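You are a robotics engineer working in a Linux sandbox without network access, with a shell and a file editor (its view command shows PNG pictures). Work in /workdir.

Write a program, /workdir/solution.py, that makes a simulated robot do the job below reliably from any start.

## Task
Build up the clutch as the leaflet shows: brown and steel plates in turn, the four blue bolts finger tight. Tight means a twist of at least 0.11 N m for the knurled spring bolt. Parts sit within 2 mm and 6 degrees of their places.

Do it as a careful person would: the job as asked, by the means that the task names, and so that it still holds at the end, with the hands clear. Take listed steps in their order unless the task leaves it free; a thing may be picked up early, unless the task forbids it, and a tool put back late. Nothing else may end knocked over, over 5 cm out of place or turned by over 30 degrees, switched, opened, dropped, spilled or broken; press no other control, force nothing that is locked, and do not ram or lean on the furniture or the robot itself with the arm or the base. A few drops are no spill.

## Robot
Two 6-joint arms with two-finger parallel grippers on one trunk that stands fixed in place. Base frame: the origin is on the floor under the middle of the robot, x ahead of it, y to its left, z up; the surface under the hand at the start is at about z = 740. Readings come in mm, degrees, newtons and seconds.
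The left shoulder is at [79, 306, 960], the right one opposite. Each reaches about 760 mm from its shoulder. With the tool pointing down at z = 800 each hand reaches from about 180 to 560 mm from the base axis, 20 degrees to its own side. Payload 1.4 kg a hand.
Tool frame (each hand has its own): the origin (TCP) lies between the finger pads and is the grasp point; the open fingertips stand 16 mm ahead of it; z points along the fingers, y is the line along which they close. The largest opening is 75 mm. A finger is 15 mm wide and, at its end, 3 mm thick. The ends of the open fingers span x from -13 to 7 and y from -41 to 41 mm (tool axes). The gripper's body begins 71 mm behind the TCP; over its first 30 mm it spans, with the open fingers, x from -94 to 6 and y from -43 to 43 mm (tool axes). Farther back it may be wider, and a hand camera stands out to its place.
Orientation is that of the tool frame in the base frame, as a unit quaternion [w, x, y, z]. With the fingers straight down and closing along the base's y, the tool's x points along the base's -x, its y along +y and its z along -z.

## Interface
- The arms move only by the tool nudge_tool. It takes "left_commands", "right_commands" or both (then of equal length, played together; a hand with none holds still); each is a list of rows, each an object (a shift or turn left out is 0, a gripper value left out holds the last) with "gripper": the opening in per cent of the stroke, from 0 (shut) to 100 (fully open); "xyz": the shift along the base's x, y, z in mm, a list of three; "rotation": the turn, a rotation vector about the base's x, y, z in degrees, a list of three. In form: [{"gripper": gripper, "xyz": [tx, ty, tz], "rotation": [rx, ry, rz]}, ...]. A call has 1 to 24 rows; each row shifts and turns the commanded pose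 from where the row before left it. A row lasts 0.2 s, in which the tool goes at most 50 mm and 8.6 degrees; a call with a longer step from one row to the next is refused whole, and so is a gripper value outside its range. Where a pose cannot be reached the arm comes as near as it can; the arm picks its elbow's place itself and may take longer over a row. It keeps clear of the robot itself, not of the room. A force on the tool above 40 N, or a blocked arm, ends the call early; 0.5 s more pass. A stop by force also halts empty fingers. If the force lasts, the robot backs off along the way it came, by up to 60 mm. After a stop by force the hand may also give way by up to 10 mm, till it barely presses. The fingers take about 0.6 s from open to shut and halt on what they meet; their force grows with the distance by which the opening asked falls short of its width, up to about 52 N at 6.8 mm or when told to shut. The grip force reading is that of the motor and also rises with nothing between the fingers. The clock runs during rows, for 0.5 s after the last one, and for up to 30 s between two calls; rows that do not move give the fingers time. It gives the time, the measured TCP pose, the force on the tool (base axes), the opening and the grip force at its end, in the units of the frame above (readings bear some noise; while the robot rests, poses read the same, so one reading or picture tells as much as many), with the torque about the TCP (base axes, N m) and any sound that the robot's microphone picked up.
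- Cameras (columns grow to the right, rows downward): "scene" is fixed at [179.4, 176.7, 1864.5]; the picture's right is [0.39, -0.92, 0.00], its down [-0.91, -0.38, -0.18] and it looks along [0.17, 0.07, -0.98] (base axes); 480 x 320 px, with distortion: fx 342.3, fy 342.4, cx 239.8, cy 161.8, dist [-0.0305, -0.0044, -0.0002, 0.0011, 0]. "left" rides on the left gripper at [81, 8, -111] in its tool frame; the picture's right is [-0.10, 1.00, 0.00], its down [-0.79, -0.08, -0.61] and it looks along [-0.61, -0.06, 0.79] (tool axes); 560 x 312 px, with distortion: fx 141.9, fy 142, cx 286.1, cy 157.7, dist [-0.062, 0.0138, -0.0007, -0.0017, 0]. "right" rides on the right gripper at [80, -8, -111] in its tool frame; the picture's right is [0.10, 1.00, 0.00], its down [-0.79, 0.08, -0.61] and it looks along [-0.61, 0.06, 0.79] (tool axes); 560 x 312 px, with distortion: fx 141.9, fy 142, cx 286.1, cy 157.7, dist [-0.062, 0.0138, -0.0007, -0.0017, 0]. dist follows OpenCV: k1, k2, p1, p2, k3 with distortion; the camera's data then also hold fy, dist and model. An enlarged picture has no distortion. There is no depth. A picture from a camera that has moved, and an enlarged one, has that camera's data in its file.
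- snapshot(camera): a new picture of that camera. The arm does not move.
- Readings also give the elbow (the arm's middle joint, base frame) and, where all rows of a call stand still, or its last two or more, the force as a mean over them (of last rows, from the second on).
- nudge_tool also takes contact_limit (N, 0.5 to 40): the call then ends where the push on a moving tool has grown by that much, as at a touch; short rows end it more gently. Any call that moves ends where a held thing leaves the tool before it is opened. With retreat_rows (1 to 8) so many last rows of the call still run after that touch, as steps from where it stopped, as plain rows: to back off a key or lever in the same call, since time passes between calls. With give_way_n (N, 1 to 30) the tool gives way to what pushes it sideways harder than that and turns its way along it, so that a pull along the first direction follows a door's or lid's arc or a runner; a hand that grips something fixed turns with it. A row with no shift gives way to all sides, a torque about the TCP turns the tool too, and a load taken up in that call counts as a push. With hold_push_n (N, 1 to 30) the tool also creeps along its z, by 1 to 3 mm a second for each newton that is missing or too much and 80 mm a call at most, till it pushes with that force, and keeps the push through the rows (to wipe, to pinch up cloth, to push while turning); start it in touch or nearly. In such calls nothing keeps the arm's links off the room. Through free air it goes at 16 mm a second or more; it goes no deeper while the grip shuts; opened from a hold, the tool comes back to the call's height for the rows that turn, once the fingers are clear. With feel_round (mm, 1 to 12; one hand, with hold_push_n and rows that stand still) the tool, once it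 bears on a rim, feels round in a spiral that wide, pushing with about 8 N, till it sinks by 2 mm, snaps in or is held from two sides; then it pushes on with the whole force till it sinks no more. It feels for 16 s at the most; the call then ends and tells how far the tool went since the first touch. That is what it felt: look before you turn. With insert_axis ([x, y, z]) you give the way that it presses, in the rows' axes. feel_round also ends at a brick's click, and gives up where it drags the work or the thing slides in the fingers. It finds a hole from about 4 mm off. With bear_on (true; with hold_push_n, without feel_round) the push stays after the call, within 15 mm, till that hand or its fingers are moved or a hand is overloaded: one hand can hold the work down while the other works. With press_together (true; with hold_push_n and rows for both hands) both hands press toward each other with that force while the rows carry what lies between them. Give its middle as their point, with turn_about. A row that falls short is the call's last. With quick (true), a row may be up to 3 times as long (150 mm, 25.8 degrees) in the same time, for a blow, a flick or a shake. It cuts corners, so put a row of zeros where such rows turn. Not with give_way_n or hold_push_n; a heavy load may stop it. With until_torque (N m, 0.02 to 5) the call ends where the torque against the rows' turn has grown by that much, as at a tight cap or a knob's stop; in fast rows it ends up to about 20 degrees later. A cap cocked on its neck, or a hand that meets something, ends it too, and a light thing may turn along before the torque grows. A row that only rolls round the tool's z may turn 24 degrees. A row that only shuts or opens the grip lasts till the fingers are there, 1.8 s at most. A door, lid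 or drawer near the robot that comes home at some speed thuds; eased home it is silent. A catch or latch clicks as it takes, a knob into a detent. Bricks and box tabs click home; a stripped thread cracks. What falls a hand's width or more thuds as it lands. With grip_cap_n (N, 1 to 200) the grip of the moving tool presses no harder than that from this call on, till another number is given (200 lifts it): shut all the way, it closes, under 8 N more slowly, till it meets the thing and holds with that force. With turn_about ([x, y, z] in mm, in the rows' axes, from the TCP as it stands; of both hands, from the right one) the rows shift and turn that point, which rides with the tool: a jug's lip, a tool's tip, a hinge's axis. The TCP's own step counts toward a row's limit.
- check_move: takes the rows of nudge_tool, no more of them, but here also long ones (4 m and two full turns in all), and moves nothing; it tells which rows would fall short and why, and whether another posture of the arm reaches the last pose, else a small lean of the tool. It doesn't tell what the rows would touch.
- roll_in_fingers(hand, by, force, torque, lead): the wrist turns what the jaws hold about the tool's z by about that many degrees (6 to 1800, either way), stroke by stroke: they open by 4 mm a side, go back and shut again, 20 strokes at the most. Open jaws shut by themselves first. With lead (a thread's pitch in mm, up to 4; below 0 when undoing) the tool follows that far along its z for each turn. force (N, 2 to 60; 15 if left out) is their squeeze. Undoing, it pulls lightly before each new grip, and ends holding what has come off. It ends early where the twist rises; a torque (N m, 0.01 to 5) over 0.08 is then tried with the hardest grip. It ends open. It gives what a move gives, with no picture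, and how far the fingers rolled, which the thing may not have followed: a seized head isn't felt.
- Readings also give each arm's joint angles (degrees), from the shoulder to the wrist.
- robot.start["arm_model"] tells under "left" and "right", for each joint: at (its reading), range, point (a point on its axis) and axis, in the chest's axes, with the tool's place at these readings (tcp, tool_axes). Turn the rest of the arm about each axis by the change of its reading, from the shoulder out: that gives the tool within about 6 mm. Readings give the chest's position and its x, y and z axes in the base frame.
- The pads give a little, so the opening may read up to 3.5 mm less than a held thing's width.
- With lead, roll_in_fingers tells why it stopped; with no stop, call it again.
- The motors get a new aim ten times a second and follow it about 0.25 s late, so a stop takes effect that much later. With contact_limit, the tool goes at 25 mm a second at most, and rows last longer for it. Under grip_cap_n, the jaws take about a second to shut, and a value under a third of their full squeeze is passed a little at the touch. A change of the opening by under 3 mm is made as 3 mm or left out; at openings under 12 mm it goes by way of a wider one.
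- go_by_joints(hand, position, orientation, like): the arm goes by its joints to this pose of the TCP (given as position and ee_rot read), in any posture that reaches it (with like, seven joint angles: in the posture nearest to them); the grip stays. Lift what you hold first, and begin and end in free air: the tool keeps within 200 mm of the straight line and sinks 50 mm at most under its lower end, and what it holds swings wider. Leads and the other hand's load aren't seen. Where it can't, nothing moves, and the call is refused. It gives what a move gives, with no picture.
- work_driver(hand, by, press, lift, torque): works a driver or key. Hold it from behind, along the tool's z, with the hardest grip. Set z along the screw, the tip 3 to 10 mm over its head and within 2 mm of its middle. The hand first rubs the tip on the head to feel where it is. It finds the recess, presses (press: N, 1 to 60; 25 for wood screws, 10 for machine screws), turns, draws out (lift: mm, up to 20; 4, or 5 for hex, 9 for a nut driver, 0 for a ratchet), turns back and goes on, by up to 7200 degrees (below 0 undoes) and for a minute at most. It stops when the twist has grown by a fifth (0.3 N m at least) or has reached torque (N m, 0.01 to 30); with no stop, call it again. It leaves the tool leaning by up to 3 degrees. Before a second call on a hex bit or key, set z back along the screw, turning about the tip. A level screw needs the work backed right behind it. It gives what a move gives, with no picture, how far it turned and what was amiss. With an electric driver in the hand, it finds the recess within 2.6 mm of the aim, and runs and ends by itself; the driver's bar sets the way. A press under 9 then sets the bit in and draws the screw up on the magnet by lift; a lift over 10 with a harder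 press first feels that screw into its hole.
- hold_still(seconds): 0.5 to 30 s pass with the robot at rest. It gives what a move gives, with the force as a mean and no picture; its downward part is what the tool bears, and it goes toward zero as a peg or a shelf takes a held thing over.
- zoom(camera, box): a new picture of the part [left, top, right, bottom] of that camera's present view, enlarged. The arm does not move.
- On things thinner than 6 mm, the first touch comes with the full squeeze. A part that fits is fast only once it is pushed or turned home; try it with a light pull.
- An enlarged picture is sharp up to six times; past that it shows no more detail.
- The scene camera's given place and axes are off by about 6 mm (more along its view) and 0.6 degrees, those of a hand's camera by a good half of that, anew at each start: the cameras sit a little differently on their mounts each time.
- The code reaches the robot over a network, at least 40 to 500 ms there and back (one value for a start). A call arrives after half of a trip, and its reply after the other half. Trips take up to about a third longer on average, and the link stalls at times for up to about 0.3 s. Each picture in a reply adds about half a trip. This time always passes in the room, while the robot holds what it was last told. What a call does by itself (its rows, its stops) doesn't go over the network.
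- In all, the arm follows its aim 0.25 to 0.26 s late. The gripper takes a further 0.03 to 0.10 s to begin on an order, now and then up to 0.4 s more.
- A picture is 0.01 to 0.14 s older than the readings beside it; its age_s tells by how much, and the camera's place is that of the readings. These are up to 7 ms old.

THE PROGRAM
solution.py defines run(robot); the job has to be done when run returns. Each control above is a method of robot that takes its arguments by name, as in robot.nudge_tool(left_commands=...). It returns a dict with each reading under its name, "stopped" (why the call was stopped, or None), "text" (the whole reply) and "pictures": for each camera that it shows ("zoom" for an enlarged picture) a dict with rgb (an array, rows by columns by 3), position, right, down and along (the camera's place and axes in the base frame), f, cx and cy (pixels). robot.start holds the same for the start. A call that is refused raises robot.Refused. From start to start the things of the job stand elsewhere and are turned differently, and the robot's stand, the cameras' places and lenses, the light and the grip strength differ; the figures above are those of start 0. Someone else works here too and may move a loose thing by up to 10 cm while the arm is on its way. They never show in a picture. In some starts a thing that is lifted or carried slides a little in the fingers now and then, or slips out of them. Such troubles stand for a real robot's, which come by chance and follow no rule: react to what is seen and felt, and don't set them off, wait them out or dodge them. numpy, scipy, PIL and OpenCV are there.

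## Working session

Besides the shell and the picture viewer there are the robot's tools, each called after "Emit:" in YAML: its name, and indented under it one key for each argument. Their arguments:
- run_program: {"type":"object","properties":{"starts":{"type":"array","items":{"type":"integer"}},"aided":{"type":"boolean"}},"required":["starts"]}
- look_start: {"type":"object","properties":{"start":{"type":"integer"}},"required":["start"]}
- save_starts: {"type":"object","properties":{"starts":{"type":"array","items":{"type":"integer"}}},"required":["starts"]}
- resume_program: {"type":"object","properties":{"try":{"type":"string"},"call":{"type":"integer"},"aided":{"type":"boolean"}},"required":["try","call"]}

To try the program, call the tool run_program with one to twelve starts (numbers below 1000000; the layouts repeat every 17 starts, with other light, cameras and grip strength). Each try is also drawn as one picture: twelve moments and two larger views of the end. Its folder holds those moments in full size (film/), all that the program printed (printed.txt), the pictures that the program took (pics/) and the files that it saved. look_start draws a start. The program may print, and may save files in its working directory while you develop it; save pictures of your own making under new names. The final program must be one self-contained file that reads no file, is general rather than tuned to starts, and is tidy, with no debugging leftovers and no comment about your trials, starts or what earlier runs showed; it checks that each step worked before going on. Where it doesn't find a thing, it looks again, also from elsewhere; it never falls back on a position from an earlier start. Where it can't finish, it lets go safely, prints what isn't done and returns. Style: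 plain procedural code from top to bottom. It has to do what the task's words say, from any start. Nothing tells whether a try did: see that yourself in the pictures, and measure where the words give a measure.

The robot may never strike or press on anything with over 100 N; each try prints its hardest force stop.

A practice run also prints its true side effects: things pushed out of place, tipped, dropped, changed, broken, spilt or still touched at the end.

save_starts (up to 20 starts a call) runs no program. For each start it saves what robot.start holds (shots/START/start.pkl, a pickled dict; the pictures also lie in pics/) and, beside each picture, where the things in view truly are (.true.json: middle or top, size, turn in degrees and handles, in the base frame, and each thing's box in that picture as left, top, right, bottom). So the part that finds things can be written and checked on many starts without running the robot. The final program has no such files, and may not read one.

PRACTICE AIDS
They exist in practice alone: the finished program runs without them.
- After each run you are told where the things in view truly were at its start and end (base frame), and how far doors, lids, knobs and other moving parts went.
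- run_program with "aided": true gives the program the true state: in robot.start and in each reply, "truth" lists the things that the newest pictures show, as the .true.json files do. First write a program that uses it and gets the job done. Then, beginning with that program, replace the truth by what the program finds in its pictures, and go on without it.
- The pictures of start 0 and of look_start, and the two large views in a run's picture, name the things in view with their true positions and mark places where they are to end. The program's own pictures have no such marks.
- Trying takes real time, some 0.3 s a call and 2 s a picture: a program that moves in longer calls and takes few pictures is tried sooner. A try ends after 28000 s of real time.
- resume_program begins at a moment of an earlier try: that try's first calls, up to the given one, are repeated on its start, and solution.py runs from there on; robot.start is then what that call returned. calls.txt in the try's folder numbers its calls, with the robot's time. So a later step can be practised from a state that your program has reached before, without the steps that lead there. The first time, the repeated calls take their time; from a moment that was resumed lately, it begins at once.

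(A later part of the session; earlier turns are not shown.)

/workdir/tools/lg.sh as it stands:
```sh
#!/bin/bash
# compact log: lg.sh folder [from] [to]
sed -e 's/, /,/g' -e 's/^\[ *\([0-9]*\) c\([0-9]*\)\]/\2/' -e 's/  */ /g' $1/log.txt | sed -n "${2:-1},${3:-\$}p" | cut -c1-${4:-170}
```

Emit:
run_program:
  starts: [5,18,19,20,21,23,24,25,26,27,31,33]
  aided: true

```text
start 5: the program ran to its end; ended at 1471 s after 834 calls; force stops 0; side effects: cl bolt2 is still touched; picture: runs/030_start5/film.png
truly, at the start (base frame, mm): clutch basket on its stand middle [491.0, 241.0, 773.0], turned -81.0 degrees; brown friction plate middle [458.0, 602.0, 752.0], turned -67.0 degrees; steel drive plate middle [477.0, -3.0, 752.0], turned -90.0 degrees; brown friction plate middle [458.0, 448.0, 752.0], turned -67.0 degrees; steel drive plate middle [323.0, -3.0, 752.0], turned -90.0 degrees; brown friction plate middle [304.0, 601.0, 752.0], turned -67.0 degrees; steel drive plate middle [323.0, -157.0, 752.0], turned -90.0 degrees; brown friction plate middle [304.0, 447.0, 752.0], turned -67.0 degrees; clutch push rod middle [267.0, 296.0, 762.0], turned -96.0 degrees; clutch pusher middle [261.0, 244.0, 754.0], turned -96.0 degrees; needle thrust bearing middle [256.0, 192.0, 752.0], turned -96.0 degrees; thrust washer middle [251.0, 141.0, 752.0], turned -96.0 degrees; red pressure plate middle [516.0, -150.0, 761.0], turned 105.0 degrees; clutch spring middle [354.0, 287.0, 759.0], turned -96.0 degrees; clutch spring middle [349.0, 235.0, 759.0], turned -96.0 degrees; clutch spring middle [344.0, 184.0, 759.0], turned -96.0 degrees
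truly, at the end (base frame, mm): clutch basket on its stand middle [490.0, 241.0, 773.0], turned -75.0 degrees; brown friction plate middle [490.0, 241.0, 780.0], turned -75.0 degrees; brown friction plate middle [490.0, 241.0, 776.0], turned -75.0 degrees; brown friction plate middle [490.0, 241.0, 785.0], turned -120.0 degrees; brown friction plate middle [490.0, 241.0, 771.0], turned -120.0 degrees; clutch pusher middle [490.0, 241.0, 787.0], turned -45.0 degrees; red pressure plate middle [490.0, 241.0, 791.0], turned -166.0 degrees; clutch spring middle [503.0, 265.0, 791.0], turned -40.0 degrees; clutch spring middle [476.0, 218.0, 791.0], turned -58.0 degrees; clutch spring middle [466.0, 255.0, 791.0], turned -82.0 degrees; clutch spring middle [513.0, 228.0, 791.0], turned -72.0 degrees; knurled spring bolt middle [503.0, 264.0, 806.0], turned -124.0 degrees; knurled spring bolt middle [477.0, 218.0, 806.0], turned -123.0 degrees; knurled spring bolt middle [467.0, 254.0, 812.0], turned 144.0 degrees; knurled spring bolt middle [295.0, 136.0, 757.0], turned -96.0 degrees; clutch spring tray middle [303.0, 214.0, 749.0], turned -96.0 degrees

start 18: the program ran to its end; ended at 1593 s after 919 calls; force stops 0; side effects: cl bolt2 is still touched; picture: runs/030_start18/film.png
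truly, at the start (base frame, mm): clutch basket on its stand middle [501.0, 162.0, 773.0], turned -91.0 degrees; brown friction plate middle [491.0, 566.0, 752.0], turned -70.0 degrees; steel drive plate middle [477.0, -53.0, 752.0], turned -90.0 degrees; brown friction plate middle [485.0, 412.0, 752.0], turned -70.0 degrees; steel drive plate middle [323.0, -53.0, 752.0], turned -90.0 degrees; brown friction plate middle [337.0, 572.0, 752.0], turned -70.0 degrees; steel drive plate middle [323.0, -207.0, 752.0], turned -90.0 degrees; brown friction plate middle [331.0, 418.0, 752.0], turned -70.0 degrees; clutch push rod middle [256.0, 269.0, 762.0], turned -90.0 degrees; clutch pusher middle [256.0, 217.0, 754.0], turned -90.0 degrees; needle thrust bearing middle [256.0, 165.0, 752.0], turned -90.0 degrees; thrust washer middle [256.0, 113.0, 752.0], turned -90.0 degrees; red pressure plate middle [455.0, -188.0, 761.0], turned 89.0 degrees; clutch spring middle [344.0, 269.0, 759.0], turned -90.0 degrees; clutch spring middle [344.0, 217.0, 759.0], turned -90.0 degrees; clutch spring middle [344.0, 181.0, 759.0], turned 113.0 degrees
truly, at the end (base frame, mm): clutch basket on its stand middle [501.0, 162.0, 773.0], turned -92.0 degrees; brown friction plate middle [502.0, 162.0, 781.0], turned -137.0 degrees; brown friction plate middle [501.0, 162.0, 785.0], turned -92.0 degrees; brown friction plate middle [501.0, 162.0, 776.0], turned -137.0 degrees; brown friction plate middle [502.0, 161.0, 771.0], turned -92.0 degrees; clutch pusher middle [502.0, 162.0, 787.0], turned -15.0 degrees; thrust washer middle [256.0, 112.0, 752.0], turned -90.0 degrees; red pressure plate middle [502.0, 162.0, 791.0], turned 88.0 degrees; clutch spring middle [521.0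, 180.0, 791.0], turned -65.0 degrees; clutch spring middle [520.0, 142.0, 791.0], turned -92.0 degrees; clutch spring middle [481.0, 143.0, 791.0], turned 116.0 degrees; clutch spring middle [483.0, 182.0, 791.0], turned -70.0 degrees; knurled spring bolt middle [521.0, 181.0, 806.0], turned -97.0 degrees; knurled spring bolt middle [482.0, 144.0, 806.0], turned -115.0 degrees; knurled spring bolt middle [483.0, 182.0, 806.0], turned -77.0 degrees; knurled spring bolt middle [300.0, 113.0, 757.0], turned -90.0 degrees
the left arm fell short of its goal
the hand doesn't settle at its goal
the left arm fell short of its goal
the left arm fell short of its goal
the hand doesn't settle at its goal

start 19: the program ran to its end; ended at 1390 s after 919 calls; force stops 0; side effects: cl cover is still touched; cl bolt0 is still touched; picture: runs/030_start19/film.png
truly, at the start (base frame, mm): clutch basket on its stand middle [590.0, 79.0, 773.0], turned -92.0 degrees; brown friction plate middle [584.0, 460.0, 752.0], turned -62.0 degrees; steel drive plate middle [577.0, -153.0, 752.0], turned -90.0 degrees; brown friction plate middle [598.0, 306.0, 752.0], turned -62.0 degrees; steel drive plate middle [423.0, -153.0, 752.0], turned -90.0 degrees; brown friction plate middle [430.0, 446.0, 752.0], turned -62.0 degrees; steel drive plate middle [423.0, -307.0, 752.0], turned -90.0 degrees; brown friction plate middle [444.0, 292.0, 752.0], turned -62.0 degrees; clutch push rod middle [359.0, 143.0, 762.0], turned -93.0 degrees; clutch pusher middle [357.0, 91.0, 754.0], turned -93.0 degrees; needle thrust bearing middle [354.0, 40.0, 752.0], turned -93.0 degrees; thrust washer middle [352.0, -12.0, 752.0], turned -93.0 degrees; red pressure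 plate middle [577.0, -307.0, 761.0], turned -90.0 degrees; clutch spring middle [456.0, 158.0, 759.0], turned 66.0 degrees; clutch spring middle [458.0, 74.0, 759.0], turned 35.0 degrees; clutch spring middle [442.0, 35.0, 759.0], turned -93.0 degrees
truly, at the end (base frame, mm): clutch basket on its stand middle [597.0, 83.0, 773.0], turned -87.0 degrees; brown friction plate middle [597.0, 83.0, 776.0], turned -87.0 degrees; brown friction plate middle [597.0, 83.0, 771.0], turned -87.0 degrees; brown friction plate middle [598.0, 83.0, 781.0], turned -87.0 degrees; brown friction plate middle [597.0, 82.0, 785.0], turned -86.0 degrees; red pressure plate middle [597.0, 83.0, 791.0], turned 4.0 degrees; clutch spring middle [615.0, 103.0, 791.0], turned 66.0 degrees; clutch spring middle [617.0, 65.0, 791.0], turned 55.0 degrees; clutch spring middle [579.0, 62.0, 792.0], turned -66.0 degrees; clutch spring middle [577.0, 100.0, 792.0], turned 82.0 degrees; knurled spring bolt middle [615.0, 103.0, 806.0], turned -102.0 degrees; knurled spring bolt middle [401.0, 89.0, 757.0], turned -93.0 degrees; knurled spring bolt middle [398.0, 37.0, 757.0], turned -93.0 degrees; knurled spring bolt middle [396.0, -15.0, 757.0], turned -93.0 degrees; clutch spring tray middle [400.0, 63.0, 749.0], turned -93.0 degrees; clutch leaflet middle [848.0, 76.0, 873.0], turned -89.0 degrees
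the brown plate slipped out of the fingers
the pressure plate is lost from sight

start 20: the program ran to its end; ended at 1371 s after 807 calls; force stops 0; side effects: cl bolt1 is still touched; picture: runs/030_start20/film.png
truly, at the start (base frame, mm): clutch basket on its stand middle [502.0, 132.0, 773.0], turned -97.0 degrees; brown friction plate middle [480.0, 503.0, 752.0], turned -65.0 degrees; steel drive plate middle [477.0, -103.0, 752.0], turned -90.0 degrees; brown friction plate middle [488.0, 349.0, 752.0], turned -65.0 degrees; steel drive plate middle [323.0, -103.0, 752.0], turned -90.0 degrees; brown friction plate middle [327.0, 496.0, 752.0], turned -65.0 degrees; steel drive plate middle [323.0, -257.0, 752.0], turned -90.0 degrees; brown friction plate middle [334.0, 342.0, 752.0], turned -65.0 degrees; clutch push rod middle [273.0, 202.0, 762.0], turned -95.0 degrees; clutch pusher middle [269.0, 150.0, 754.0], turned -95.0 degrees; needle thrust bearing middle [264.0, 98.0, 752.0], turned -95.0 degrees; thrust washer middle [260.0, 47.0, 752.0], turned -95.0 degrees; red pressure plate middle [477.0, -257.0, 761.0], turned -90.0 degrees; clutch spring middle [361.0, 195.0, 759.0], turned -95.0 degrees; clutch spring middle [356.0, 143.0, 759.0], turned -95.0 degrees; clutch spring middle [352.0, 91.0, 759.0], turned -95.0 degrees
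truly, at the end (base frame, mm): clutch basket on its stand middle [502.0, 132.0, 773.0], turned -98.0 degrees; brown friction plate middle [502.0, 133.0, 781.0], turned -98.0 degrees; brown friction plate middle [503.0, 132.0, 776.0], turned -97.0 degrees; brown friction plate middle [502.0, 132.0, 785.0], turned -143.0 degrees; brown friction plate middle [502.0, 133.0, 771.0], turned -98.0 degrees; clutch pusher middle [502.0, 132.0, 787.0], turned -69.0 degrees; red pressure plate middle [503.0, 132.0, 792.0], turned -8.0 degrees; clutch spring middle [524.0, 148.0, 791.0], turned -68.0 degrees; clutch spring middle [481.0, 115.0, 792.0], turned -94.0 degrees; clutch spring middle [486.0, 153.0, 792.0], turned -88.0 degrees; clutch spring middle [519.0, 110.0, 792.0], turned 37.0 degrees; knurled spring bolt middle [524.0, 149.0, 806.0], turned -117.0 degrees; knurled spring bolt middle [481.0, 116.0, 807.0], turned -80.0 degrees; knurled spring bolt middle [308.0, 95.0, 757.0], turned -95.0 degrees; knurled spring bolt middle [304.0, 43.0, 757.0], turned -95.0 degrees; clutch spring tray middle [311.0, 120.0, 749.0], turned -95.0 degrees
the fingers missed the pusher

start 21: the program ran to its end; ended at 1075 s after 712 calls; force stops 0; side effects: cl bearing is still touched; picture: runs/030_start21/film.png
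truly, at the start (base frame, mm): clutch basket on its stand middle [669.0, 135.0, 773.0], turned 176.0 degrees; brown friction plate middle [625.0, 502.0, 752.0], turned -64.0 degrees; steel drive plate middle [616.0, -105.0, 752.0], turned -91.0 degrees; brown friction plate middle [633.0, 348.0, 752.0], turned -64.0 degrees; steel drive plate middle [462.0, -102.0, 752.0], turned -91.0 degrees; brown friction plate middle [471.0, 493.0, 752.0], turned -64.0 degrees; steel drive plate middle [459.0, -256.0, 752.0], turned -91.0 degrees; brown friction plate middle [480.0, 339.0, 752.0], turned -64.0 degrees; clutch push rod middle [406.0, 202.0, 762.0], turned -92.0 degrees; clutch pusher middle [404.0, 150.0, 754.0], turned -92.0 degrees; needle thrust bearing middle [403.0, 98.0, 752.0], turned -92.0 degrees; thrust washer middle [401.0, 46.0, 752.0], turned -92.0 degrees; red pressure plate middle [644.0, -257.0, 761.0], turned -114.0 degrees; clutch spring middle [624.0, 16.0, 755.0], turned -146.0 degrees; clutch spring middle [497.0, 198.0, 759.0], turned 24.0 degrees; clutch spring middle [540.0, 28.0, 755.0], turned 0.0 degrees
truly, at the end (base frame, mm): clutch basket on its stand middle [669.0, 135.0, 773.0], turned 176.0 degrees; brown friction plate middle [669.0, 135.0, 781.0], turned -94.0 degrees; brown friction plate middle [669.0, 135.0, 776.0], turned -94.0 degrees; brown friction plate middle [669.0, 135.0, 785.0], turned -94.0 degrees; steel drive plate middle [669.0, 135.0, 783.0], turned -34.0 degrees; brown friction plate middle [669.0, 135.0, 771.0], turned -94.0 degrees; clutch pusher middle [669.0, 135.0, 787.0], turned -109.0 degrees; needle thrust bearing middle [107.0, 586.0, 916.0], turned 8.0 degrees; thrust washer middle [401.0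, 46.0, 752.0], turned -92.0 degrees; red pressure plate middle [644.0, -257.0, 761.0], turned -114.0 degrees; clutch spring middle [624.0, 16.0, 755.0], turned -146.0 degrees; clutch spring middle [497.0, 198.0, 759.0], turned 24.0 degrees; clutch spring middle [540.0, 28.0, 755.0], turned 0.0 degrees; clutch spring middle [552.0, 116.0, 755.0], turned 41.0 degrees; knurled spring bolt middle [450.0, 200.0, 757.0], turned -92.0 degrees; knurled spring bolt middle [449.0, 148.0, 757.0], turned -92.0 degrees
the needle bearing doesn't go in
the needle bearing doesn't go in
the needle bearing doesn't go in
the needle bearing doesn't go in
the needle bearing doesn't go in

start 23: the program ran to its end; ended at 1505 s after 925 calls; force stops 0; side effects: cl bolt0 is still touched; picture: runs/030_start23/film.png
truly, at the start (base frame, mm): clutch basket on its stand middle [536.0, 234.0, 773.0], turned -83.0 degrees; brown friction plate middle [520.0, 589.0, 752.0], turned -69.0 degrees; steel drive plate middle [527.0, -3.0, 752.0], turned -90.0 degrees; brown friction plate middle [515.0, 435.0, 752.0], turned -69.0 degrees; steel drive plate middle [373.0, -3.0, 752.0], turned -90.0 degrees; brown friction plate middle [366.0, 594.0, 752.0], turned -69.0 degrees; steel drive plate middle [373.0, -157.0, 752.0], turned -90.0 degrees; brown friction plate middle [361.0, 440.0, 752.0], turned -69.0 degrees; clutch push rod middle [314.0, 298.0, 762.0], turned -90.0 degrees; clutch pusher middle [314.0, 246.0, 754.0], turned -90.0 degrees; needle thrust bearing middle [314.0, 194.0, 752.0], turned -90.0 degrees; thrust washer middle [314.0, 142.0, 752.0], turned -90.0 degrees; red pressure plate middle [527.0, -157.0, 761.0], turned -90.0 degrees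; clutch spring middle [402.0, 298.0, 759.0], turned -90.0 degrees; clutch spring middle [402.0, 246.0, 759.0], turned -90.0 degrees; clutch spring middle [416.0, 213.0, 759.0], turned -100.0 degrees
truly, at the end (base frame, mm): clutch basket on its stand middle [521.0, 238.0, 773.0], turned -26.0 degrees; brown friction plate middle [520.0, 239.0, 776.0], turned -26.0 degrees; brown friction plate middle [521.0, 238.0, 780.0], turned -27.0 degrees; brown friction plate middle [521.0, 238.0, 771.0], turned -26.0 degrees; brown friction plate middle [521.0, 238.0, 785.0], turned -27.0 degrees; clutch pusher middle [521.0, 238.0, 787.0], turned -39.0 degrees; red pressure plate middle [520.0, 239.0, 791.0], turned 63.0 degrees; clutch spring middle [512.0, 264.0, 791.0], turned -7.0 degrees; clutch spring middle [529.0, 212.0, 791.0], turned -21.0 degrees; clutch spring middle [495.0, 231.0, 791.0], turned -45.0 degrees; clutch spring middle [546.0, 246.0, 791.0], turned -160.0 degrees; knurled spring bolt middle [512.0, 264.0, 806.0], turned -77.0 degrees; knurled spring bolt middle [529.0, 213.0, 806.0], turned -72.0 degrees; knurled spring bolt middle [481.0, 217.0, 806.0], turned -71.0 degrees; knurled spring bolt middle [358.0, 142.0, 757.0], turned -90.0 degrees; clutch spring tray middle [359.0, 220.0, 749.0], turned -90.0 degrees

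start 24: the program ran to its end; ended at 1712 s after 786 calls; force stops 0; side effects: cl bolt2 is still touched; picture: runs/030_start24/film.png
truly, at the start (base frame, mm): clutch basket on its stand middle [548.0, 131.0, 773.0], turned -82.0 degrees; brown friction plate middle [512.0, 496.0, 752.0], turned -70.0 degrees; steel drive plate middle [527.0, -103.0, 752.0], turned -90.0 degrees; brown friction plate middle [506.0, 342.0, 752.0], turned -70.0 degrees; steel drive plate middle [373.0, -103.0, 752.0], turned -90.0 degrees; brown friction plate middle [358.0, 502.0, 752.0], turned -70.0 degrees; steel drive plate middle [373.0, -257.0, 752.0], turned -90.0 degrees; brown friction plate middle [352.0, 348.0, 752.0], turned -70.0 degrees; clutch push rod middle [319.0, 197.0, 762.0], turned -89.0 degrees; clutch pusher middle [320.0, 145.0, 754.0], turned -89.0 degrees; needle thrust bearing middle [321.0, 93.0, 752.0], turned -89.0 degrees; thrust washer middle [322.0, 41.0, 752.0], turned -89.0 degrees; red pressure plate middle [517.0, -244.0, 761.0], turned 14.0 degrees; clutch spring middle [407.0, 199.0, 759.0], turned -89.0 degrees; clutch spring middle [408.0, 147.0, 759.0], turned -89.0 degrees; clutch spring middle [399.0, 75.0, 759.0], turned 157.0 degrees
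truly, at the end (base frame, mm): clutch basket on its stand middle [548.0, 131.0, 773.0], turned -82.0 degrees; brown friction plate middle [548.0, 131.0, 780.0], turned -127.0 degrees; brown friction plate middle [548.0, 131.0, 785.0], turned -82.0 degrees; brown friction plate middle [548.0, 131.0, 776.0], turned -127.0 degrees; brown friction plate middle [548.0, 131.0, 771.0], turned -82.0 degrees; clutch pusher middle [549.0, 131.0, 787.0], turned -79.0 degrees; red pressure plate middle [549.0, 131.0, 791.0], turned 98.0 degrees; clutch spring middle [564.0, 152.0, 791.0], turned -75.0 degrees; clutch spring middle [532.0, 109.0, 791.0], turned -86.0 degrees; clutch spring middle [527.0, 148.0, 791.0], turned -178.0 degrees; clutch spring middle [570.0, 115.0, 791.0], turned -79.0 degrees; knurled spring bolt middle [564.0, 153.0, 806.0], turned -135.0 degrees; knurled spring bolt middle [532.0, 109.0, 806.0], turned -129.0 degrees; knurled spring bolt middle [527.0, 147.0, 810.0], turned 179.0 degrees; knurled spring bolt middle [367.0, 42.0, 757.0], turned -89.0 degrees; clutch spring tray middle [366.0, 120.0, 749.0], turned -89.0 degrees

start 25: the program ran to its end; ended at 1593 s after 835 calls; force stops 0; side effects: none; picture: runs/030_start25/film.png
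truly, at the start (base frame, mm): clutch basket on its stand middle [526.0, 137.0, 773.0], turned -88.0 degrees; brown friction plate middle [534.0, 513.0, 752.0], turned -66.0 degrees; steel drive plate middle [527.0, -103.0, 752.0], turned -90.0 degrees; brown friction plate middle [537.0, 359.0, 752.0], turned -66.0 degrees; steel drive plate middle [373.0, -103.0, 752.0], turned -90.0 degrees; brown friction plate middle [380.0, 510.0, 752.0], turned -66.0 degrees; steel drive plate middle [373.0, -257.0, 752.0], turned -90.0 degrees; brown friction plate middle [383.0, 356.0, 752.0], turned -66.0 degrees; clutch push rod middle [305.0, 212.0, 762.0], turned -89.0 degrees; clutch pusher middle [306.0, 160.0, 754.0], turned -89.0 degrees; needle thrust bearing middle [307.0, 108.0, 752.0], turned -89.0 degrees; thrust washer middle [308.0, 56.0, 752.0], turned -89.0 degrees; red pressure plate middle [527.0, -257.0, 761.0], turned -90.0 degrees; clutch spring middle [393.0, 214.0, 759.0], turned -89.0 degrees; clutch spring middle [394.0, 162.0, 759.0], turned -89.0 degrees; clutch spring middle [386.0, 110.0, 759.0], turned -112.0 degrees
truly, at the end (base frame, mm): clutch basket on its stand middle [526.0, 137.0, 773.0], turned -88.0 degrees; brown friction plate middle [526.0, 137.0, 781.0], turned -89.0 degrees; brown friction plate middle [527.0, 137.0, 785.0], turned -88.0 degrees; brown friction plate middle [526.0, 137.0, 776.0], turned -133.0 degrees; brown friction plate middle [526.0, 137.0, 771.0], turned -88.0 degrees; red pressure plate middle [527.0, 137.0, 791.0], turned 2.0 degrees; clutch spring middle [544.0, 156.0, 791.0], turned -106.0 degrees; clutch spring middle [508.0, 118.0, 791.0], turned -78.0 degrees; clutch spring middle [507.0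, 156.0, 791.0], turned -101.0 degrees; clutch spring middle [546.0, 118.0, 791.0], turned 38.0 degrees; knurled spring bolt middle [545.0, 157.0, 806.0], turned -115.0 degrees; knurled spring bolt middle [508.0, 117.0, 806.0], turned -115.0 degrees; knurled spring bolt middle [507.0, 156.0, 807.0], turned 82.0 degrees; knurled spring bolt middle [353.0, 57.0, 757.0], turned -89.0 degrees; clutch spring tray middle [351.0, 135.0, 749.0], turned -89.0 degrees; friction plate tray middle [458.0, 434.0, 745.0], turned -89.0 degrees

start 26: the program ran to its end; ended at 1724 s after 844 calls; force stops 1, the hardest at 40 N; side effects: cl cover is still touched; picture: runs/030_start26/film.png
truly, at the start (base frame, mm): clutch basket on its stand middle [586.0, 148.0, 773.0], turned -82.0 degrees; brown friction plate middle [596.0, 555.0, 752.0], turned -74.0 degrees; steel drive plate middle [577.0, -53.0, 752.0], turned -90.0 degrees; brown friction plate middle [579.0, 402.0, 752.0], turned -74.0 degrees; steel drive plate middle [423.0, -53.0, 752.0], turned -90.0 degrees; brown friction plate middle [443.0, 573.0, 752.0], turned -74.0 degrees; steel drive plate middle [423.0, -207.0, 752.0], turned -90.0 degrees; brown friction plate middle [426.0, 419.0, 752.0], turned -74.0 degrees; clutch push rod middle [364.0, 248.0, 762.0], turned -90.0 degrees; clutch pusher middle [364.0, 196.0, 754.0], turned -90.0 degrees; needle thrust bearing middle [364.0, 144.0, 752.0], turned -90.0 degrees; thrust washer middle [364.0, 92.0, 752.0], turned -90.0 degrees; red pressure plate middle [595.0, -208.0, 761.0], turned 146.0 degrees; clutch spring middle [452.0, 248.0, 759.0], turned -90.0 degrees; clutch spring middle [571.0, 271.0, 755.0], turned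 -175.0 degrees; clutch spring middle [452.0, 144.0, 759.0], turned -90.0 degrees
truly, at the end (base frame, mm): clutch basket on its stand middle [575.0, 156.0, 773.0], turned -73.0 degrees; brown friction plate middle [575.0, 157.0, 781.0], turned -118.0 degrees; brown friction plate middle [575.0, 156.0, 776.0], turned -73.0 degrees; brown friction plate middle [575.0, 156.0, 785.0], turned -118.0 degrees; brown friction plate middle [575.0, 156.0, 771.0], turned -118.0 degrees; red pressure plate middle [575.0, 157.0, 791.0], turned -163.0 degrees; clutch spring middle [587.0, 180.0, 792.0], turned -53.0 degrees; clutch spring middle [599.0, 144.0, 791.0], turned -177.0 degrees; clutch spring middle [562.0, 133.0, 791.0], turned -74.0 degrees; clutch spring middle [551.0, 169.0, 791.0], turned -39.0 degrees; knurled spring bolt middle [587.0, 180.0, 811.0], turned -52.0 degrees; knurled spring bolt middle [562.0, 132.0, 806.0], turned -107.0 degrees; knurled spring bolt middle [551.0, 168.0, 808.0], turned -159.0 degrees; knurled spring bolt middle [409.0, 92.0, 757.0], turned -90.0 degrees; clutch spring tray middle [409.0, 170.0, 749.0], turned -90.0 degrees; clutch leaflet middle [845.0, 158.0, 873.0], turned -83.0 degrees
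the basket is lost from sight
the left arm stopped: stopped in row 13 (left hand): the force on the tool passed its limit at 40 N (the readings are from after the stop); the commanded pose is now the measured one
the left arm stopped: stopped in row 7 (left hand): the held thing left the tool; the commanded pose is now the measured one
the bolt doesn't stand in its post

start 27: the program ran to its end; ended at 1641 s after 1006 calls; force stops 0; side effects: cl bolt2 is still touched; picture: runs/030_start27/film.png
truly, at the start (base frame, mm): clutch basket on its stand middle [507.0, 105.0, 773.0], turned -93.0 degrees; brown friction plate middle [495.0, 510.0, 752.0], turned -76.0 degrees; steel drive plate middle [461.0, -105.0, 752.0], turned -92.0 degrees; brown friction plate middle [473.0, 358.0, 752.0], turned -76.0 degrees; steel drive plate middle [307.0, -100.0, 752.0], turned -92.0 degrees; brown friction plate middle [342.0, 532.0, 752.0], turned -76.0 degrees; steel drive plate middle [302.0, -254.0, 752.0], turned -92.0 degrees; brown friction plate middle [320.0, 380.0, 752.0], turned -76.0 degrees; clutch push rod middle [264.0, 198.0, 762.0], turned -90.0 degrees; clutch pusher middle [264.0, 146.0, 754.0], turned -90.0 degrees; needle thrust bearing middle [264.0, 94.0, 752.0], turned -90.0 degrees; thrust washer middle [264.0, 42.0, 752.0], turned -90.0 degrees; red pressure plate middle [469.0, -258.0, 761.0], turned -178.0 degrees; clutch spring middle [397.0, 87.0, 755.0], turned -179.0 degrees; clutch spring middle [345.0, 185.0, 759.0], turned 84.0 degrees; clutch spring middle [352.0, 94.0, 759.0], turned -90.0 degrees
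truly, at the end (base frame, mm): clutch basket on its stand middle [507.0, 105.0, 773.0], turned -93.0 degrees; brown friction plate middle [507.0, 105.0, 781.0], turned -138.0 degrees; brown friction plate middle [507.0, 105.0, 785.0], turned -93.0 degrees; brown friction plate middle [507.0, 105.0, 776.0], turned -138.0 degrees; brown friction plate middle [507.0, 105.0, 771.0], turned -138.0 degrees; clutch pusher middle [341.0, 29.0, 754.0], turned 111.0 degrees; red pressure plate middle [508.0, 105.0, 791.0], turned -93.0 degrees; clutch spring middle [489.0, 126.0, 791.0], turned -166.0 degrees; clutch spring middle [527.0, 124.0, 791.0], turned 99.0 degrees; clutch spring middle [487.0, 88.0, 791.0], turned -59.0 degrees; clutch spring middle [525.0, 86.0, 791.0], turned -68.0 degrees; knurled spring bolt middle [527.0, 123.0, 806.0], turned -107.0 degrees; knurled spring bolt middle [487.0, 87.0, 806.0], turned -111.0 degrees; knurled spring bolt middle [489.0, 125.0, 810.0], turned -45.0 degrees; knurled spring bolt middle [308.0, 42.0, 757.0], turned -90.0 degrees; clutch spring tray middle [308.0, 120.0, 749.0], turned -90.0 degrees
the hand comes down on something
the hand comes down on something
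the pusher slipped out of the fingers
no pusher is to be seen

start 31: the program ran to its end; ended at 1360 s after 913 calls; force stops 1, the hardest at 40 N; side effects: cl bolt0 is still touched; cl cover is still touched; picture: runs/030_start31/film.png
truly, at the start (base frame, mm): clutch basket on its stand middle [564.0, 12.0, 773.0], turned 90.0 degrees; brown friction plate middle [548.0, 413.0, 752.0], turned -67.0 degrees; steel drive plate middle [527.0, -203.0, 752.0], turned -90.0 degrees; brown friction plate middle [550.0, 259.0, 752.0], turned -67.0 degrees; steel drive plate middle [373.0, -203.0, 752.0], turned -90.0 degrees; brown friction plate middle [394.0, 411.0, 752.0], turned -67.0 degrees; steel drive plate middle [373.0, -357.0, 752.0], turned -90.0 degrees; brown friction plate middle [396.0, 257.0, 752.0], turned -67.0 degrees; clutch push rod middle [310.0, 103.0, 762.0], turned -94.0 degrees; clutch pusher middle [306.0, 51.0, 754.0], turned -94.0 degrees; needle thrust bearing middle [303.0, -1.0, 752.0], turned -94.0 degrees; thrust washer middle [300.0, -53.0, 752.0], turned -94.0 degrees; red pressure plate middle [570.0, -350.0, 761.0], turned -17.0 degrees; clutch spring middle [397.0, 98.0, 759.0], turned -94.0 degrees; clutch spring middle [394.0, 46.0, 759.0], turned -94.0 degrees; clutch spring middle [443.0, 54.0, 755.0], turned -91.0 degrees
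truly, at the end (base frame, mm): clutch basket on its stand middle [567.0, 12.0, 773.0], turned 89.0 degrees; brown friction plate middle [567.0, 11.0, 781.0], turned -136.0 degrees; brown friction plate middle [567.0, 11.0, 785.0], turned -91.0 degrees; brown friction plate middle [566.0, 11.0, 776.0], turned -136.0 degrees; red pressure plate middle [567.0, 11.0, 792.0], turned 89.0 degrees; clutch spring middle [587.0, 30.0, 792.0], turned -46.0 degrees; clutch spring middle [548.0, -7.0, 792.0], turned -80.0 degrees; clutch spring middle [549.0, 31.0, 792.0], turned -18.0 degrees; clutch spring middle [586.0, -8.0, 792.0], turned -11.0 degrees; knurled spring bolt middle [586.0, 30.0, 808.0], turned -125.0 degrees; knurled spring bolt middle [351.0, 48.0, 757.0], turned -94.0 degrees; knurled spring bolt middle [348.0, -4.0, 757.0], turned -94.0 degrees; knurled spring bolt middle [344.0, -56.0, 757.0], turned -94.0 degrees; clutch spring tray middle [350.0, 22.0, 749.0], turned -94.0 degrees; clutch leaflet middle [794.0, 17.0, 873.0], turned -85.0 degrees; friction plate tray middle [472.0, 335.0, 745.0], turned -89.0 degrees
the steel plate slipped out of the fingers
the left arm stopped: stopped in row 14 (left hand): the force on the tool passed its limit at 40 N (the readings are from after the stop); the commanded pose is now the measured one

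start 33: the program ran to its end; ended at 1511 s after 993 calls; force stops 0; side effects: none; picture: runs/030_start33/film.png
truly, at the start (base frame, mm): clutch basket on its stand middle [639.0, 27.0, 773.0], turned -86.0 degrees; brown friction plate middle [662.0, 422.0, 752.0], turned -69.0 degrees; steel drive plate middle [627.0, -203.0, 752.0], turned -90.0 degrees; brown friction plate middle [659.0, 268.0, 752.0], turned -69.0 degrees; steel drive plate middle [473.0, -203.0, 752.0], turned -90.0 degrees; brown friction plate middle [508.0, 425.0, 752.0], turned -69.0 degrees; steel drive plate middle [473.0, -357.0, 752.0], turned -90.0 degrees; brown friction plate middle [505.0, 271.0, 752.0], turned -69.0 degrees; clutch push rod middle [424.0, 97.0, 762.0], turned -92.0 degrees; clutch pusher middle [423.0, 45.0, 754.0], turned -92.0 degrees; needle thrust bearing middle [421.0, -7.0, 752.0], turned -92.0 degrees; thrust washer middle [420.0, -59.0, 752.0], turned -92.0 degrees; red pressure plate middle [627.0, -357.0, 761.0], turned -90.0 degrees; clutch spring middle [512.0, 94.0, 759.0], turned -92.0 degrees; clutch spring middle [675.0, -89.0, 755.0], turned -126.0 degrees; clutch spring middle [521.0, 2.0, 759.0], turned 32.0 degrees
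truly, at the end (base frame, mm): clutch basket on its stand middle [640.0, 27.0, 773.0], turned -86.0 degrees; brown friction plate middle [640.0, 28.0, 781.0], turned -131.0 degrees; brown friction plate middle [640.0, 27.0, 785.0], turned -86.0 degrees; steel drive plate middle [640.0, 27.0, 774.0], turned -87.0 degrees; brown friction plate middle [640.0, 27.0, 776.0], turned -131.0 degrees; brown friction plate middle [640.0, 27.0, 771.0], turned -86.0 degrees; red pressure plate middle [640.0, 27.0, 792.0], turned 4.0 degrees; clutch spring middle [658.0, 47.0, 791.0], turned -88.0 degrees; clutch spring middle [453.0, -202.0, 759.0], turned -132.0 degrees; clutch spring middle [622.0, 7.0, 792.0], turned 40.0 degrees; clutch spring middle [620.0, 45.0, 792.0], turned -79.0 degrees; knurled spring bolt middle [658.0, 47.0, 806.0], turned -116.0 degrees; knurled spring bolt middle [467.0, 43.0, 757.0], turned -92.0 degrees; knurled spring bolt middle [465.0, -9.0, 757.0], turned -92.0 degrees; knurled spring bolt middle [464.0, -61.0, 757.0], turned -92.0 degrees; clutch spring tray middle [466.0, 17.0, 749.0], turned -92.0 degrees
the spring is out of the left hand's reach
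the spring is out of the left hand's reach
the spring is out of the left hand's reach
the spring is out of the left hand's reach
the spring is out of the left hand's reach
```

```bash
cd /workdir; for s in 5 18 19 20 21 23 24 25 26 27 31 33; do echo "== $s $(grep DONE runs/030_start$s/log.txt | sed -e 's/\[ *\([0-9]*\) c\([0-9]*\)\] DONE \([0-9]*\).*/\3:\2/' | tr '\n' ' ') $(grep DONE runs/030_start$s/log.txt | tail -1 | sed 's/.*real/real/')"; tools/lg.sh runs/030_start$s | grep -E 'TROUBLE|FALLEN|GAVE|NOT SEATED|tamp|TEXT|CRASH' | cut -c1-190; done
```

```text
== 5 1:55 2:77 3:100 4:122 5:145 6:168 7:193 8:253 9:299 10:325 11:357 12:424 13:460 14:505 15:538 16:573 17:699 18:796  real 5256 cpu 146
== 18 1:62 2:87 3:110 4:136 5:167 6:195 7:222 8:272 9:301 10:333 11:414 12:452 13:486 14:520 15:553 16:607 17:714 18:823  real 4396 cpu 162
338 TEXT left hand out of reach,approached as far as the arm can: row 1 (row 1: the arm would meet the robot's body; short by 5.0 mm and 1.0 degrees)
340 TEXT left hand out of reach,approached as far as the arm can: row 1 (row 1: the arm would meet the robot's body; short by 18.0 mm and 1.0 degrees)
340 TROUBLE washer the left arm fell short of its goal
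345 TEXT left hand out of reach,approached as far as the arm can: row 4 (row 4: the arm would meet the robot's body; short by 5.0 mm and 0.0 degrees)
347 TEXT left hand out of reach,approached as far as the arm can: row 1 (row 1: the arm would meet the robot's body; short by 9.0 mm and 2.0 degrees)
349 TEXT left hand out of reach,approached as far as the arm can: row 1 (row 1: the arm would meet the robot's body; short by 9.0 mm and 2.0 degrees)
351 TEXT left hand out of reach,approached as far as the arm can: row 1 (row 1: the arm would meet the robot's body; short by 10.0 mm and 2.0 degrees)
353 TEXT left hand out of reach,approached as far as the arm can: row 1 (row 1: the arm would meet the robot's body; short by 8.0 mm and 2.0 degrees)
355 TEXT left hand out of reach,approached as far as the arm can: row 1 (row 1: the arm would meet the robot's body; short by 8.0 mm and 2.0 degrees)
357 TEXT left hand out of reach,approached as far as the arm can: row 1 (row 1: the arm would meet the robot's body; short by 8.0 mm and 2.0 degrees)
359 TEXT left hand out of reach,approached as far as the arm can: row 1 (row 1: the arm would meet the robot's body; short by 9.0 mm and 2.0 degrees)
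361 TEXT left hand out of reach,approached as far as the arm can: row 1 (row 1: the arm would meet the robot's body; short by 9.0 mm and 2.0 degrees)
363 TEXT left hand out of reach,approached as far as the arm can: row 1 (row 1: the arm would meet the robot's body; short by 8.0 mm and 2.0 degrees)
365 TEXT left hand out of reach,approached as far as the arm can: row 1 (row 1: the arm would meet the robot's body; short by 9.0 mm and 2.0 degrees)
367 TEXT left hand out of reach,approached as far as the arm can: row 1 (row 1: the arm would meet the robot's body; short by 8.0 mm and 2.0 degrees)
369 TEXT left hand out of reach,approached as far as the arm can: row 1 (row 1: the arm would meet the robot's body; short by 8.0 mm and 2.0 degrees)
369 TROUBLE washer the hand doesn't settle at its goal
374 TEXT left hand out of reach,approached as far as the arm can: row 1 (row 1: the arm would meet the robot's body; short by 4.0 mm and 1.0 degrees)
376 TEXT left hand out of reach,approached as far as the arm can: row 1 (row 1: the arm would meet the robot's body; short by 17.0 mm and 2.0 degrees)
376 TROUBLE washer the left arm fell short of its goal
381 TEXT left hand out of reach,approached as far as the arm can: row 1 (row 1: the arm would meet the robot's body; short by 5.0 mm and 1.0 degrees)
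383 TEXT left hand out of reach,approached as far as the arm can: row 1 (row 1: the arm would meet the robot's body; short by 15.0 mm and 2.0 degrees)
383 TROUBLE washer the left arm fell short of its goal
388 TEXT left hand out of reach,approached as far as the arm can: row 4 (row 4: the arm would meet the robot's body; short by 4.0 mm and 0.0 degrees)
390 TEXT left hand out of reach,approached as far as the arm can: row 1 (row 1: the arm would meet the robot's body; short by 9.0 mm and 2.0 degrees)
392 TEXT left hand out of reach,approached as far as the arm can: row 1 (row 1: the arm would meet the robot's body; short by 10.0 mm and 2.0 degrees)
394 TEXT left hand out of reach,approached as far as the arm can: row 1 (row 1: the arm would meet the robot's body; short by 8.0 mm and 2.0 degrees)
396 TEXT left hand out of reach,approached as far as the arm can: row 1 (row 1: the arm would meet the robot's body; short by 9.0 mm and 2.0 degrees)
398 TEXT left hand out of reach,approached as far as the arm can: row 1 (row 1: the arm would meet the robot's body; short by 9.0 mm and 2.0 degrees)
400 TEXT left hand out of reach,approached as far as the arm can: row 1 (row 1: the arm would meet the robot's body; short by 9.0 mm and 2.0 degrees)
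402 TEXT left hand out of reach,approached as far as the arm can: row 1 (row 1: the arm would meet the robot's body; short by 9.0 mm and 2.0 degrees)
404 TEXT left hand out of reach,approached as far as the arm can: row 1 (row 1: the arm would meet the robot's body; short by 9.0 mm and 2.0 degrees)
406 TEXT left hand out of reach,approached as far as the arm can: row 1 (row 1: the arm would meet the robot's body; short by 9.0 mm and 2.0 degrees)
408 TEXT left hand out of reach,approached as far as the arm can: row 1 (row 1: the arm would meet the robot's body; short by 9.0 mm and 2.0 degrees)
410 TEXT left hand out of reach,approached as far as the arm can: row 1 (row 1: the arm would meet the robot's body; short by 9.0 mm and 2.0 degrees)
412 TEXT left hand out of reach,approached as far as the arm can: row 1 (row 1: the arm would meet the robot's body; short by 9.0 mm and 2.0 degrees)
412 TROUBLE washer the hand doesn't settle at its goal
413 GAVE UP washer
== 19 1:71 2:95 3:119 4:172 5:194 6:258 7:314 8:358 9:384 10:409 11:438 12:505 13:535 14:563 15:590 16:645  real 1747 cpu 142
46 TROUBLE brown plate the brown plate slipped out of the fingers
47 FALLEN brown plate [447.07,291.1,791.19] [([584.0,460.0,752.0],[751.0,754.0],0),([598.0,306.0,752.0],[751.0,754.0],0),([430.0,446.0,752.0],[751.0,754.0],0),([447.0,290
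247 tamp 46.69 32 345 [8.33,49.88,8.68] 96.49 3.32
444 TROUBLE pressure plate the pressure plate is lost from sight
723 TEXT left hand out of reach,approached as far as the arm can: row 1 (row 1: the arm can't take that pose from this posture; short by 0.0 mm and 4.0 degrees)
733 TEXT left hand out of reach,approached as far as the arm can: row 5 (row 5: the arm can't take that pose from this posture; short by 4.0 mm and 7.0 degrees)
== 20 1:56 2:79 3:104 4:127 5:150 6:178 7:201 8:264 9:304 10:332 11:360 12:427 13:459 14:490 15:519 16:556 17:729  real 4368 cpu 136
275 TROUBLE pusher the fingers missed the pusher
== 21 1:60 2:83 3:105 4:159 5:181 6:232 7:254 8:294 9:320  real 840 cpu 69
415 TROUBLE needle bearing the needle bearing doesn't go in
482 TROUBLE needle bearing the needle bearing doesn't go in
551 TROUBLE needle bearing the needle bearing doesn't go in
624 TROUBLE needle bearing the needle bearing doesn't go in
709 TROUBLE needle bearing the needle bearing doesn't go in
710 GAVE UP needle bearing
== 23 1:54 2:76 3:99 4:121 5:143 6:193 7:242 8:318 9:345 10:371 11:397 12:460 13:492 14:519 15:550 16:579 17:684 18:815  real 4450 cpu 159
814 NOT SEATED bolt
== 24 1:64 2:86 3:108 4:158 5:182 6:206 7:228 8:270 9:300 10:326 11:352 12:410 13:439 14:470 15:497 16:528 17:625 18:729  real 4930 cpu 129
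== 25 1:54 2:76 3:99 4:123 5:146 6:205 7:229 8:278 9:306 10:332 11:362 12:431 13:462 14:499 15:530 16:559 17:657 18:755  real 4462 cpu 141
== 26 1:62 2:86 3:109 4:134 5:158 6:185 7:212 8:256 9:284 10:314 11:346 12:423 13:454 14:485 15:520 16:559 17:641 18:768  real 4551 cpu 140
604 TEXT left hand out of reach,approached as far as the arm can: row 2 (row 2: the arm can't take that pose from this posture; short by 13.0 mm and 2.0 degrees)
609 TROUBLE bolt the basket is lost from sight
638 TROUBLE bolt the left arm stopped: stopped in row 13 (left hand): the force on the tool passed its limit at 40 N (the readings are from after the stop); the commanded
639 TROUBLE in recover the left arm stopped: stopped in row 7 (left hand): the held thing left the tool; the commanded pose is now the measured one
640 TROUBLE bolt the bolt doesn't stand in its post
640 GAVE UP bolt
== 27 1:58 2:80 3:105 4:170 5:195 6:217 7:240 8:290 9:410 10:478 11:559 12:626 13:660 14:689 15:726 16:755 17:851 18:951  real 5039 cpu 213
116 TROUBLE steel plate the hand comes down on something
130 TROUBLE steel plate the hand comes down on something
301 TROUBLE pusher the pusher slipped out of the fingers
302 FALLEN pusher [388.44,127.93,847.85] [([337.0,30.0,754.0],[735.0,773.0],123)]
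409 TROUBLE pusher no pusher is to be seen
436 tamp 117.41 16 345 [-3.25,-10.7,-0.34] -44.65 13.05
446 tamp 98.37 24 345 [0.1,10.46,-1.57] 56.84 4.19
456 tamp 63.27 16 345 [-1.63,12.53,0.25] 44.08 14.1
468 tamp 120.87 16 345 [0.67,11.21,-2.65] 6.67 8.63
477 NOT SEATED needle bearing
509 tamp 93.21 16 330 [-8.93,-6.35,-3.05] -120.79 7.06
519 tamp 91.69 16 345 [0.35,10.19,-1.6] 26.91 1.48
529 tamp 115.11 16 345 [-3.5,-9.5,-0.6] -36.25 11.97
539 tamp 109.52 16 0 [-3.34,10.18,-2.05] 35.35 4.85
549 tamp 175.36 8 60 [-1.17,9.33,-1.61] 24.45 16.81
558 NOT SEATED washer
== 31 1:58 2:84 3:109 4:167 5:189 6:288 7:312 8:370 9:396 10:424 11:450 12:515 13:542 14:577 15:610 16:639  real 1773 cpu 125
199 TROUBLE steel plate the steel plate slipped out of the fingers
200 FALLEN steel plate [379.77,-369.94,795.64] [([564.0,13.0,778.0],[778.0,779.0],0),([565.0,13.0,774.0],[773.0,775.0],0),([375.0,-360.0,752.0],[751.0,753.0],0)]
358 tamp 84.42 48 0 [-0.37,0.2,36.2] -143.79 3.3
697 TROUBLE bolt the left arm stopped: stopped in row 14 (left hand): the force on the tool passed its limit at 40 N (the readings are from after the stop); the commanded
== 33 1:58 2:84 3:107 4:164 5:189 6:244 7:266 8:314 9:340 10:418 11:444 12:510 13:605 14:642 15:669 16:705 17:988  real 5381 cpu 159
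704 TROUBLE spring the spring is out of the left hand's reach
704 TROUBLE spring the spring is out of the left hand's reach
704 TROUBLE spring the spring is out of the left hand's reach
704 TROUBLE spring the spring is out of the left hand's reach
704 TROUBLE spring the spring is out of the left hand's reach
704 GAVE UP spring
```

```bash
cd /workdir; cat > tools/bl.sh <<'E'
#!/bin/bash
# bolt log: bl.sh folder fromcall tocall
tools/lg.sh $1 | awk -v a=$2 -v b=$3 '$1>=a && $1<=b' | grep -v ' basket 0\.[6-9][0-9]* $' | sed -e 's/,np.float64([0-9.]*))//' | cut -c1-${4:-125}
E
chmod +x tools/bl.sh; tools/bl.sh runs/030_start23 600 700 | grep -vE 'steer|held|lower'
```

```text
603 bolt 1.0 [0.09,-0.08,72.52]
603 stroke 12 70 70
605 basket 0.97 ([-2.46,3.73,-0.23,1.12,0.71,-0.24]
607 basket 0.99 ([1.98,-1.4,0.99,-0.18,-0.4,0.33]
609 basket 0.99 ([1.63,-0.3,0.13,-0.3,-0.51,0.04]
611 basket 0.98 ([1.23,0.04,-0.83,0.05,-0.36,-0.06]
613 basket 0.99 ([1.0,1.22,-0.54,0.36,-0.18,-0.1]
619 stroke 0 head 72.52 twist 0.09 0.07 18.0 23.2 [0.51,-1.08,-0.79]
621 bolt 0.86 [0.17,0.08,71.74]
621 back [-1.77,-2.37,-0.08] -2.52 [0.0,0.0,0.0]
623 bolt 0.85 [0.11,0.1,71.65]
623 back [0.21,-1.73,-0.04] 2.15 [-0.97,1.83,1.81]
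624 stroke 1 head 71.79 twist 0.06 0.07 18.0 21.0 [0.44,-0.99,1.43]
626 bolt 0.82 [0.16,0.09,71.19]
626 back [-1.01,0.23,-0.0] -2.93 [-2.12,2.22,0.34]
628 bolt 0.84 [0.17,0.06,71.3]
628 back [0.15,0.43,0.01] -0.55 [-1.68,2.79,2.39]
629 stroke 2 head 71.3 twist 0.04 0.05 18.0 21.1 [0.86,-1.0,-0.27]
631 bolt 0.87 [0.17,0.05,70.7]
631 back [0.77,-0.77,-0.01] 2.01 [-1.45,2.56,2.77]
632 stroke 3 head 70.81 twist 0.06 0.05 18.0 15.8 [1.08,-1.01,1.32]
633 back [-0.46,0.29,0.0] -1.85 [-2.17,2.31,1.37]
634 stroke 4 head 70.42 twist 0.07 0.05 18.6 27.5 [0.7,-0.32,-2.19]
635 back [0.54,-0.05,0.0] -0.55 [-1.85,2.51,2.66]
636 stroke 5 head 70.03 twist 0.09 0.07 18.6 25.9 [0.72,-0.42,-1.1]
638 bolt 0.87 [0.18,0.07,69.67]
638 back [-1.12,0.04,-0.01] -0.64 [-2.04,2.18,3.05]
639 stroke 6 head 69.66 twist 0.07 0.06 18.0 20.6 [0.73,-0.83,-0.03]
640 back [1.61,-0.94,-0.01] 2.22 [-1.68,2.88,3.5]
641 stroke 7 head 69.27 twist 0.06 0.06 18.0 16.5 [0.75,-1.83,1.36]
642 back [-1.19,0.08,-0.01] -3.04 [-2.76,2.14,1.95]
644 bolt 0.8 [0.14,0.1,68.92]
644 back [0.62,0.08,0.01] 2.33 [-2.35,2.87,4.09]
645 stroke 8 head 68.9 twist 0.05 0.04 18.0 19.2 [0.96,-1.44,1.32]
647 bolt 0.84 [0.2,0.08,68.43]
647 back [0.0,0.44,0.01] -0.85 [-2.48,2.45,2.45]
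648 stroke 9 head 68.47 twist 0.07 0.05 18.0 21.2 [0.96,-0.14,-0.68]
649 back [-0.88,-0.02,-0.01] -1.43 [-2.21,2.32,3.04]
650 stroke 10 head 68.08 twist 0.05 0.04 18.0 15.7 [0.76,-0.84,-0.48]
651 back [0.12,0.14,0.0] -0.55 [-1.96,2.88,4.04]
652 stroke 11 head 67.69 twist 0.11 0.09 18.0 20.0 [0.76,-0.44,-0.48]
654 bolt 0.9 [0.21,0.07,67.35]
654 back [-0.13,-0.82,-0.02] 2.03 [-1.9,2.77,4.43]
655 stroke 12 head 67.32 twist 0.07 0.07 18.0 16.7 [0.66,-1.44,1.42]
657 bolt 0.84 [0.17,0.07,66.91]
657 back [0.47,-0.81,-0.02] -0.07 [-2.38,3.1,3.02]
658 firm 13 2 head 66.92 twist 0.05 0.09 17.4 56.9 [0.88,-1.19,-0.97] 0.94
659 firm 13 3 head 66.92 twist -0.01 0.06 17.4 57.5 [0.7,-0.78,-1.43] 0.85
660 firm 13 4 head 66.92 twist -0.02 0.05 17.4 56.8 [0.38,-1.25,-1.29] 0.78
661 firm 13 5 head 66.92 twist -0.06 0.02 17.4 56.9 [0.76,-0.34,-0.18] 0.6
663 bolt 0.83 [0.17,0.09,66.59]
663 back [-0.3,0.17,0.0] -0.61 [-3.03,3.04,3.08]
664 firm 14 2 head 66.56 twist -0.01 0.05 17.7 57.2 [0.28,-2.19,-1.77] 1.06
665 firm 14 3 head 66.56 twist -0.03 0.04 17.7 57.0 [-0.2,-1.28,-2.33] 0.99
666 firm 14 4 head 66.56 twist -0.0 0.07 17.7 56.6 [0.08,-1.85,-1.69] 0.97
667 firm 14 5 head 66.56 twist 0.05 0.11 17.7 57.3 [0.76,-1.34,-1.18] 0.7
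669 bolt 0.9 [0.15,0.13,66.21]
669 back [-0.54,0.21,0.0] 0.05 [-2.84,3.18,3.5]
670 firm 15 2 head 66.19 twist 0.03 0.12 17.4 56.6 [0.28,-1.89,-0.87] 1.09
671 firm 15 3 head 66.19 twist 0.06 0.14 17.4 56.9 [0.0,-1.48,-1.33] 1.42
672 firm 15 4 head 66.19 twist 0.22 0.29 17.4 56.8 [-0.52,-1.35,-0.99] 1.97
674 bolt 0.9 [0.15,0.14,66.1]
674 back [0.01,1.6,0.04] -3.33 [-2.54,3.46,3.47]
676 bolt 0.79 [0.14,0.08,65.97]
676 back [1.91,0.08,0.02] 3.72 [-1.53,2.97,5.77]
678 bolt 0.87 [0.12,0.12,65.96]
678 back [1.75,-0.05,0.01] 1.68 [-2.05,1.74,3.16]
679 firm 16 2 head 65.98 twist 0.45 0.53 17.7 56.8 [2.28,-1.79,0.53] 3.46
681 bolt 0.89 [0.14,0.11,66.09]
681 back [-1.54,0.4,-0.0] -1.56 [-2.61,0.65,1.97]
683 basket 1.0 
683 SEAT bolt 0.87 [0.13,0.1,0.21,0.14,-0.1,-0.0]
684 TRUE bolt [536.0,234.0] -83.0 []
684 DONE 17 bolt real 2689 cpu 143
684 plan left bolt 16 -9.28 18.38
686 green tray 0.98 ([-1.09,0.56,0.86,0.3,-0.02,0.03]
687 find left {'bolt': (2,[1.0,0.91,0.13])}
687 found bolt [-0.33,-0.26,1.19,-0.03,-0.62,2.46] 2 True
687 plan left bolt 16 -11.8 19.06
689 part 1.0 [0.82,-0.34,-0.43,0.06,0.07,-0.0]
691 part 1.0 [0.84,-0.23,-0.16,0.07,0.09,-0.0]
693 part 0.95 [0.08,-0.48,-0.66,0.07,0.12,-0.02]
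695 part 1.0 [-0.28,0.37,0.61,0.06,0.09,0.0]
696 grip 18.3 57.1 [-0.19,-0.09,0.31,0.17,0.85,0.19]
698 bring left bolt 355 2.34 [9.75,43.04,78.08,42.61,87.83,-0.33]
700 basket 0.99 ([-5.23,0.37,-1.58,-0.74,1.08,0.14]
```

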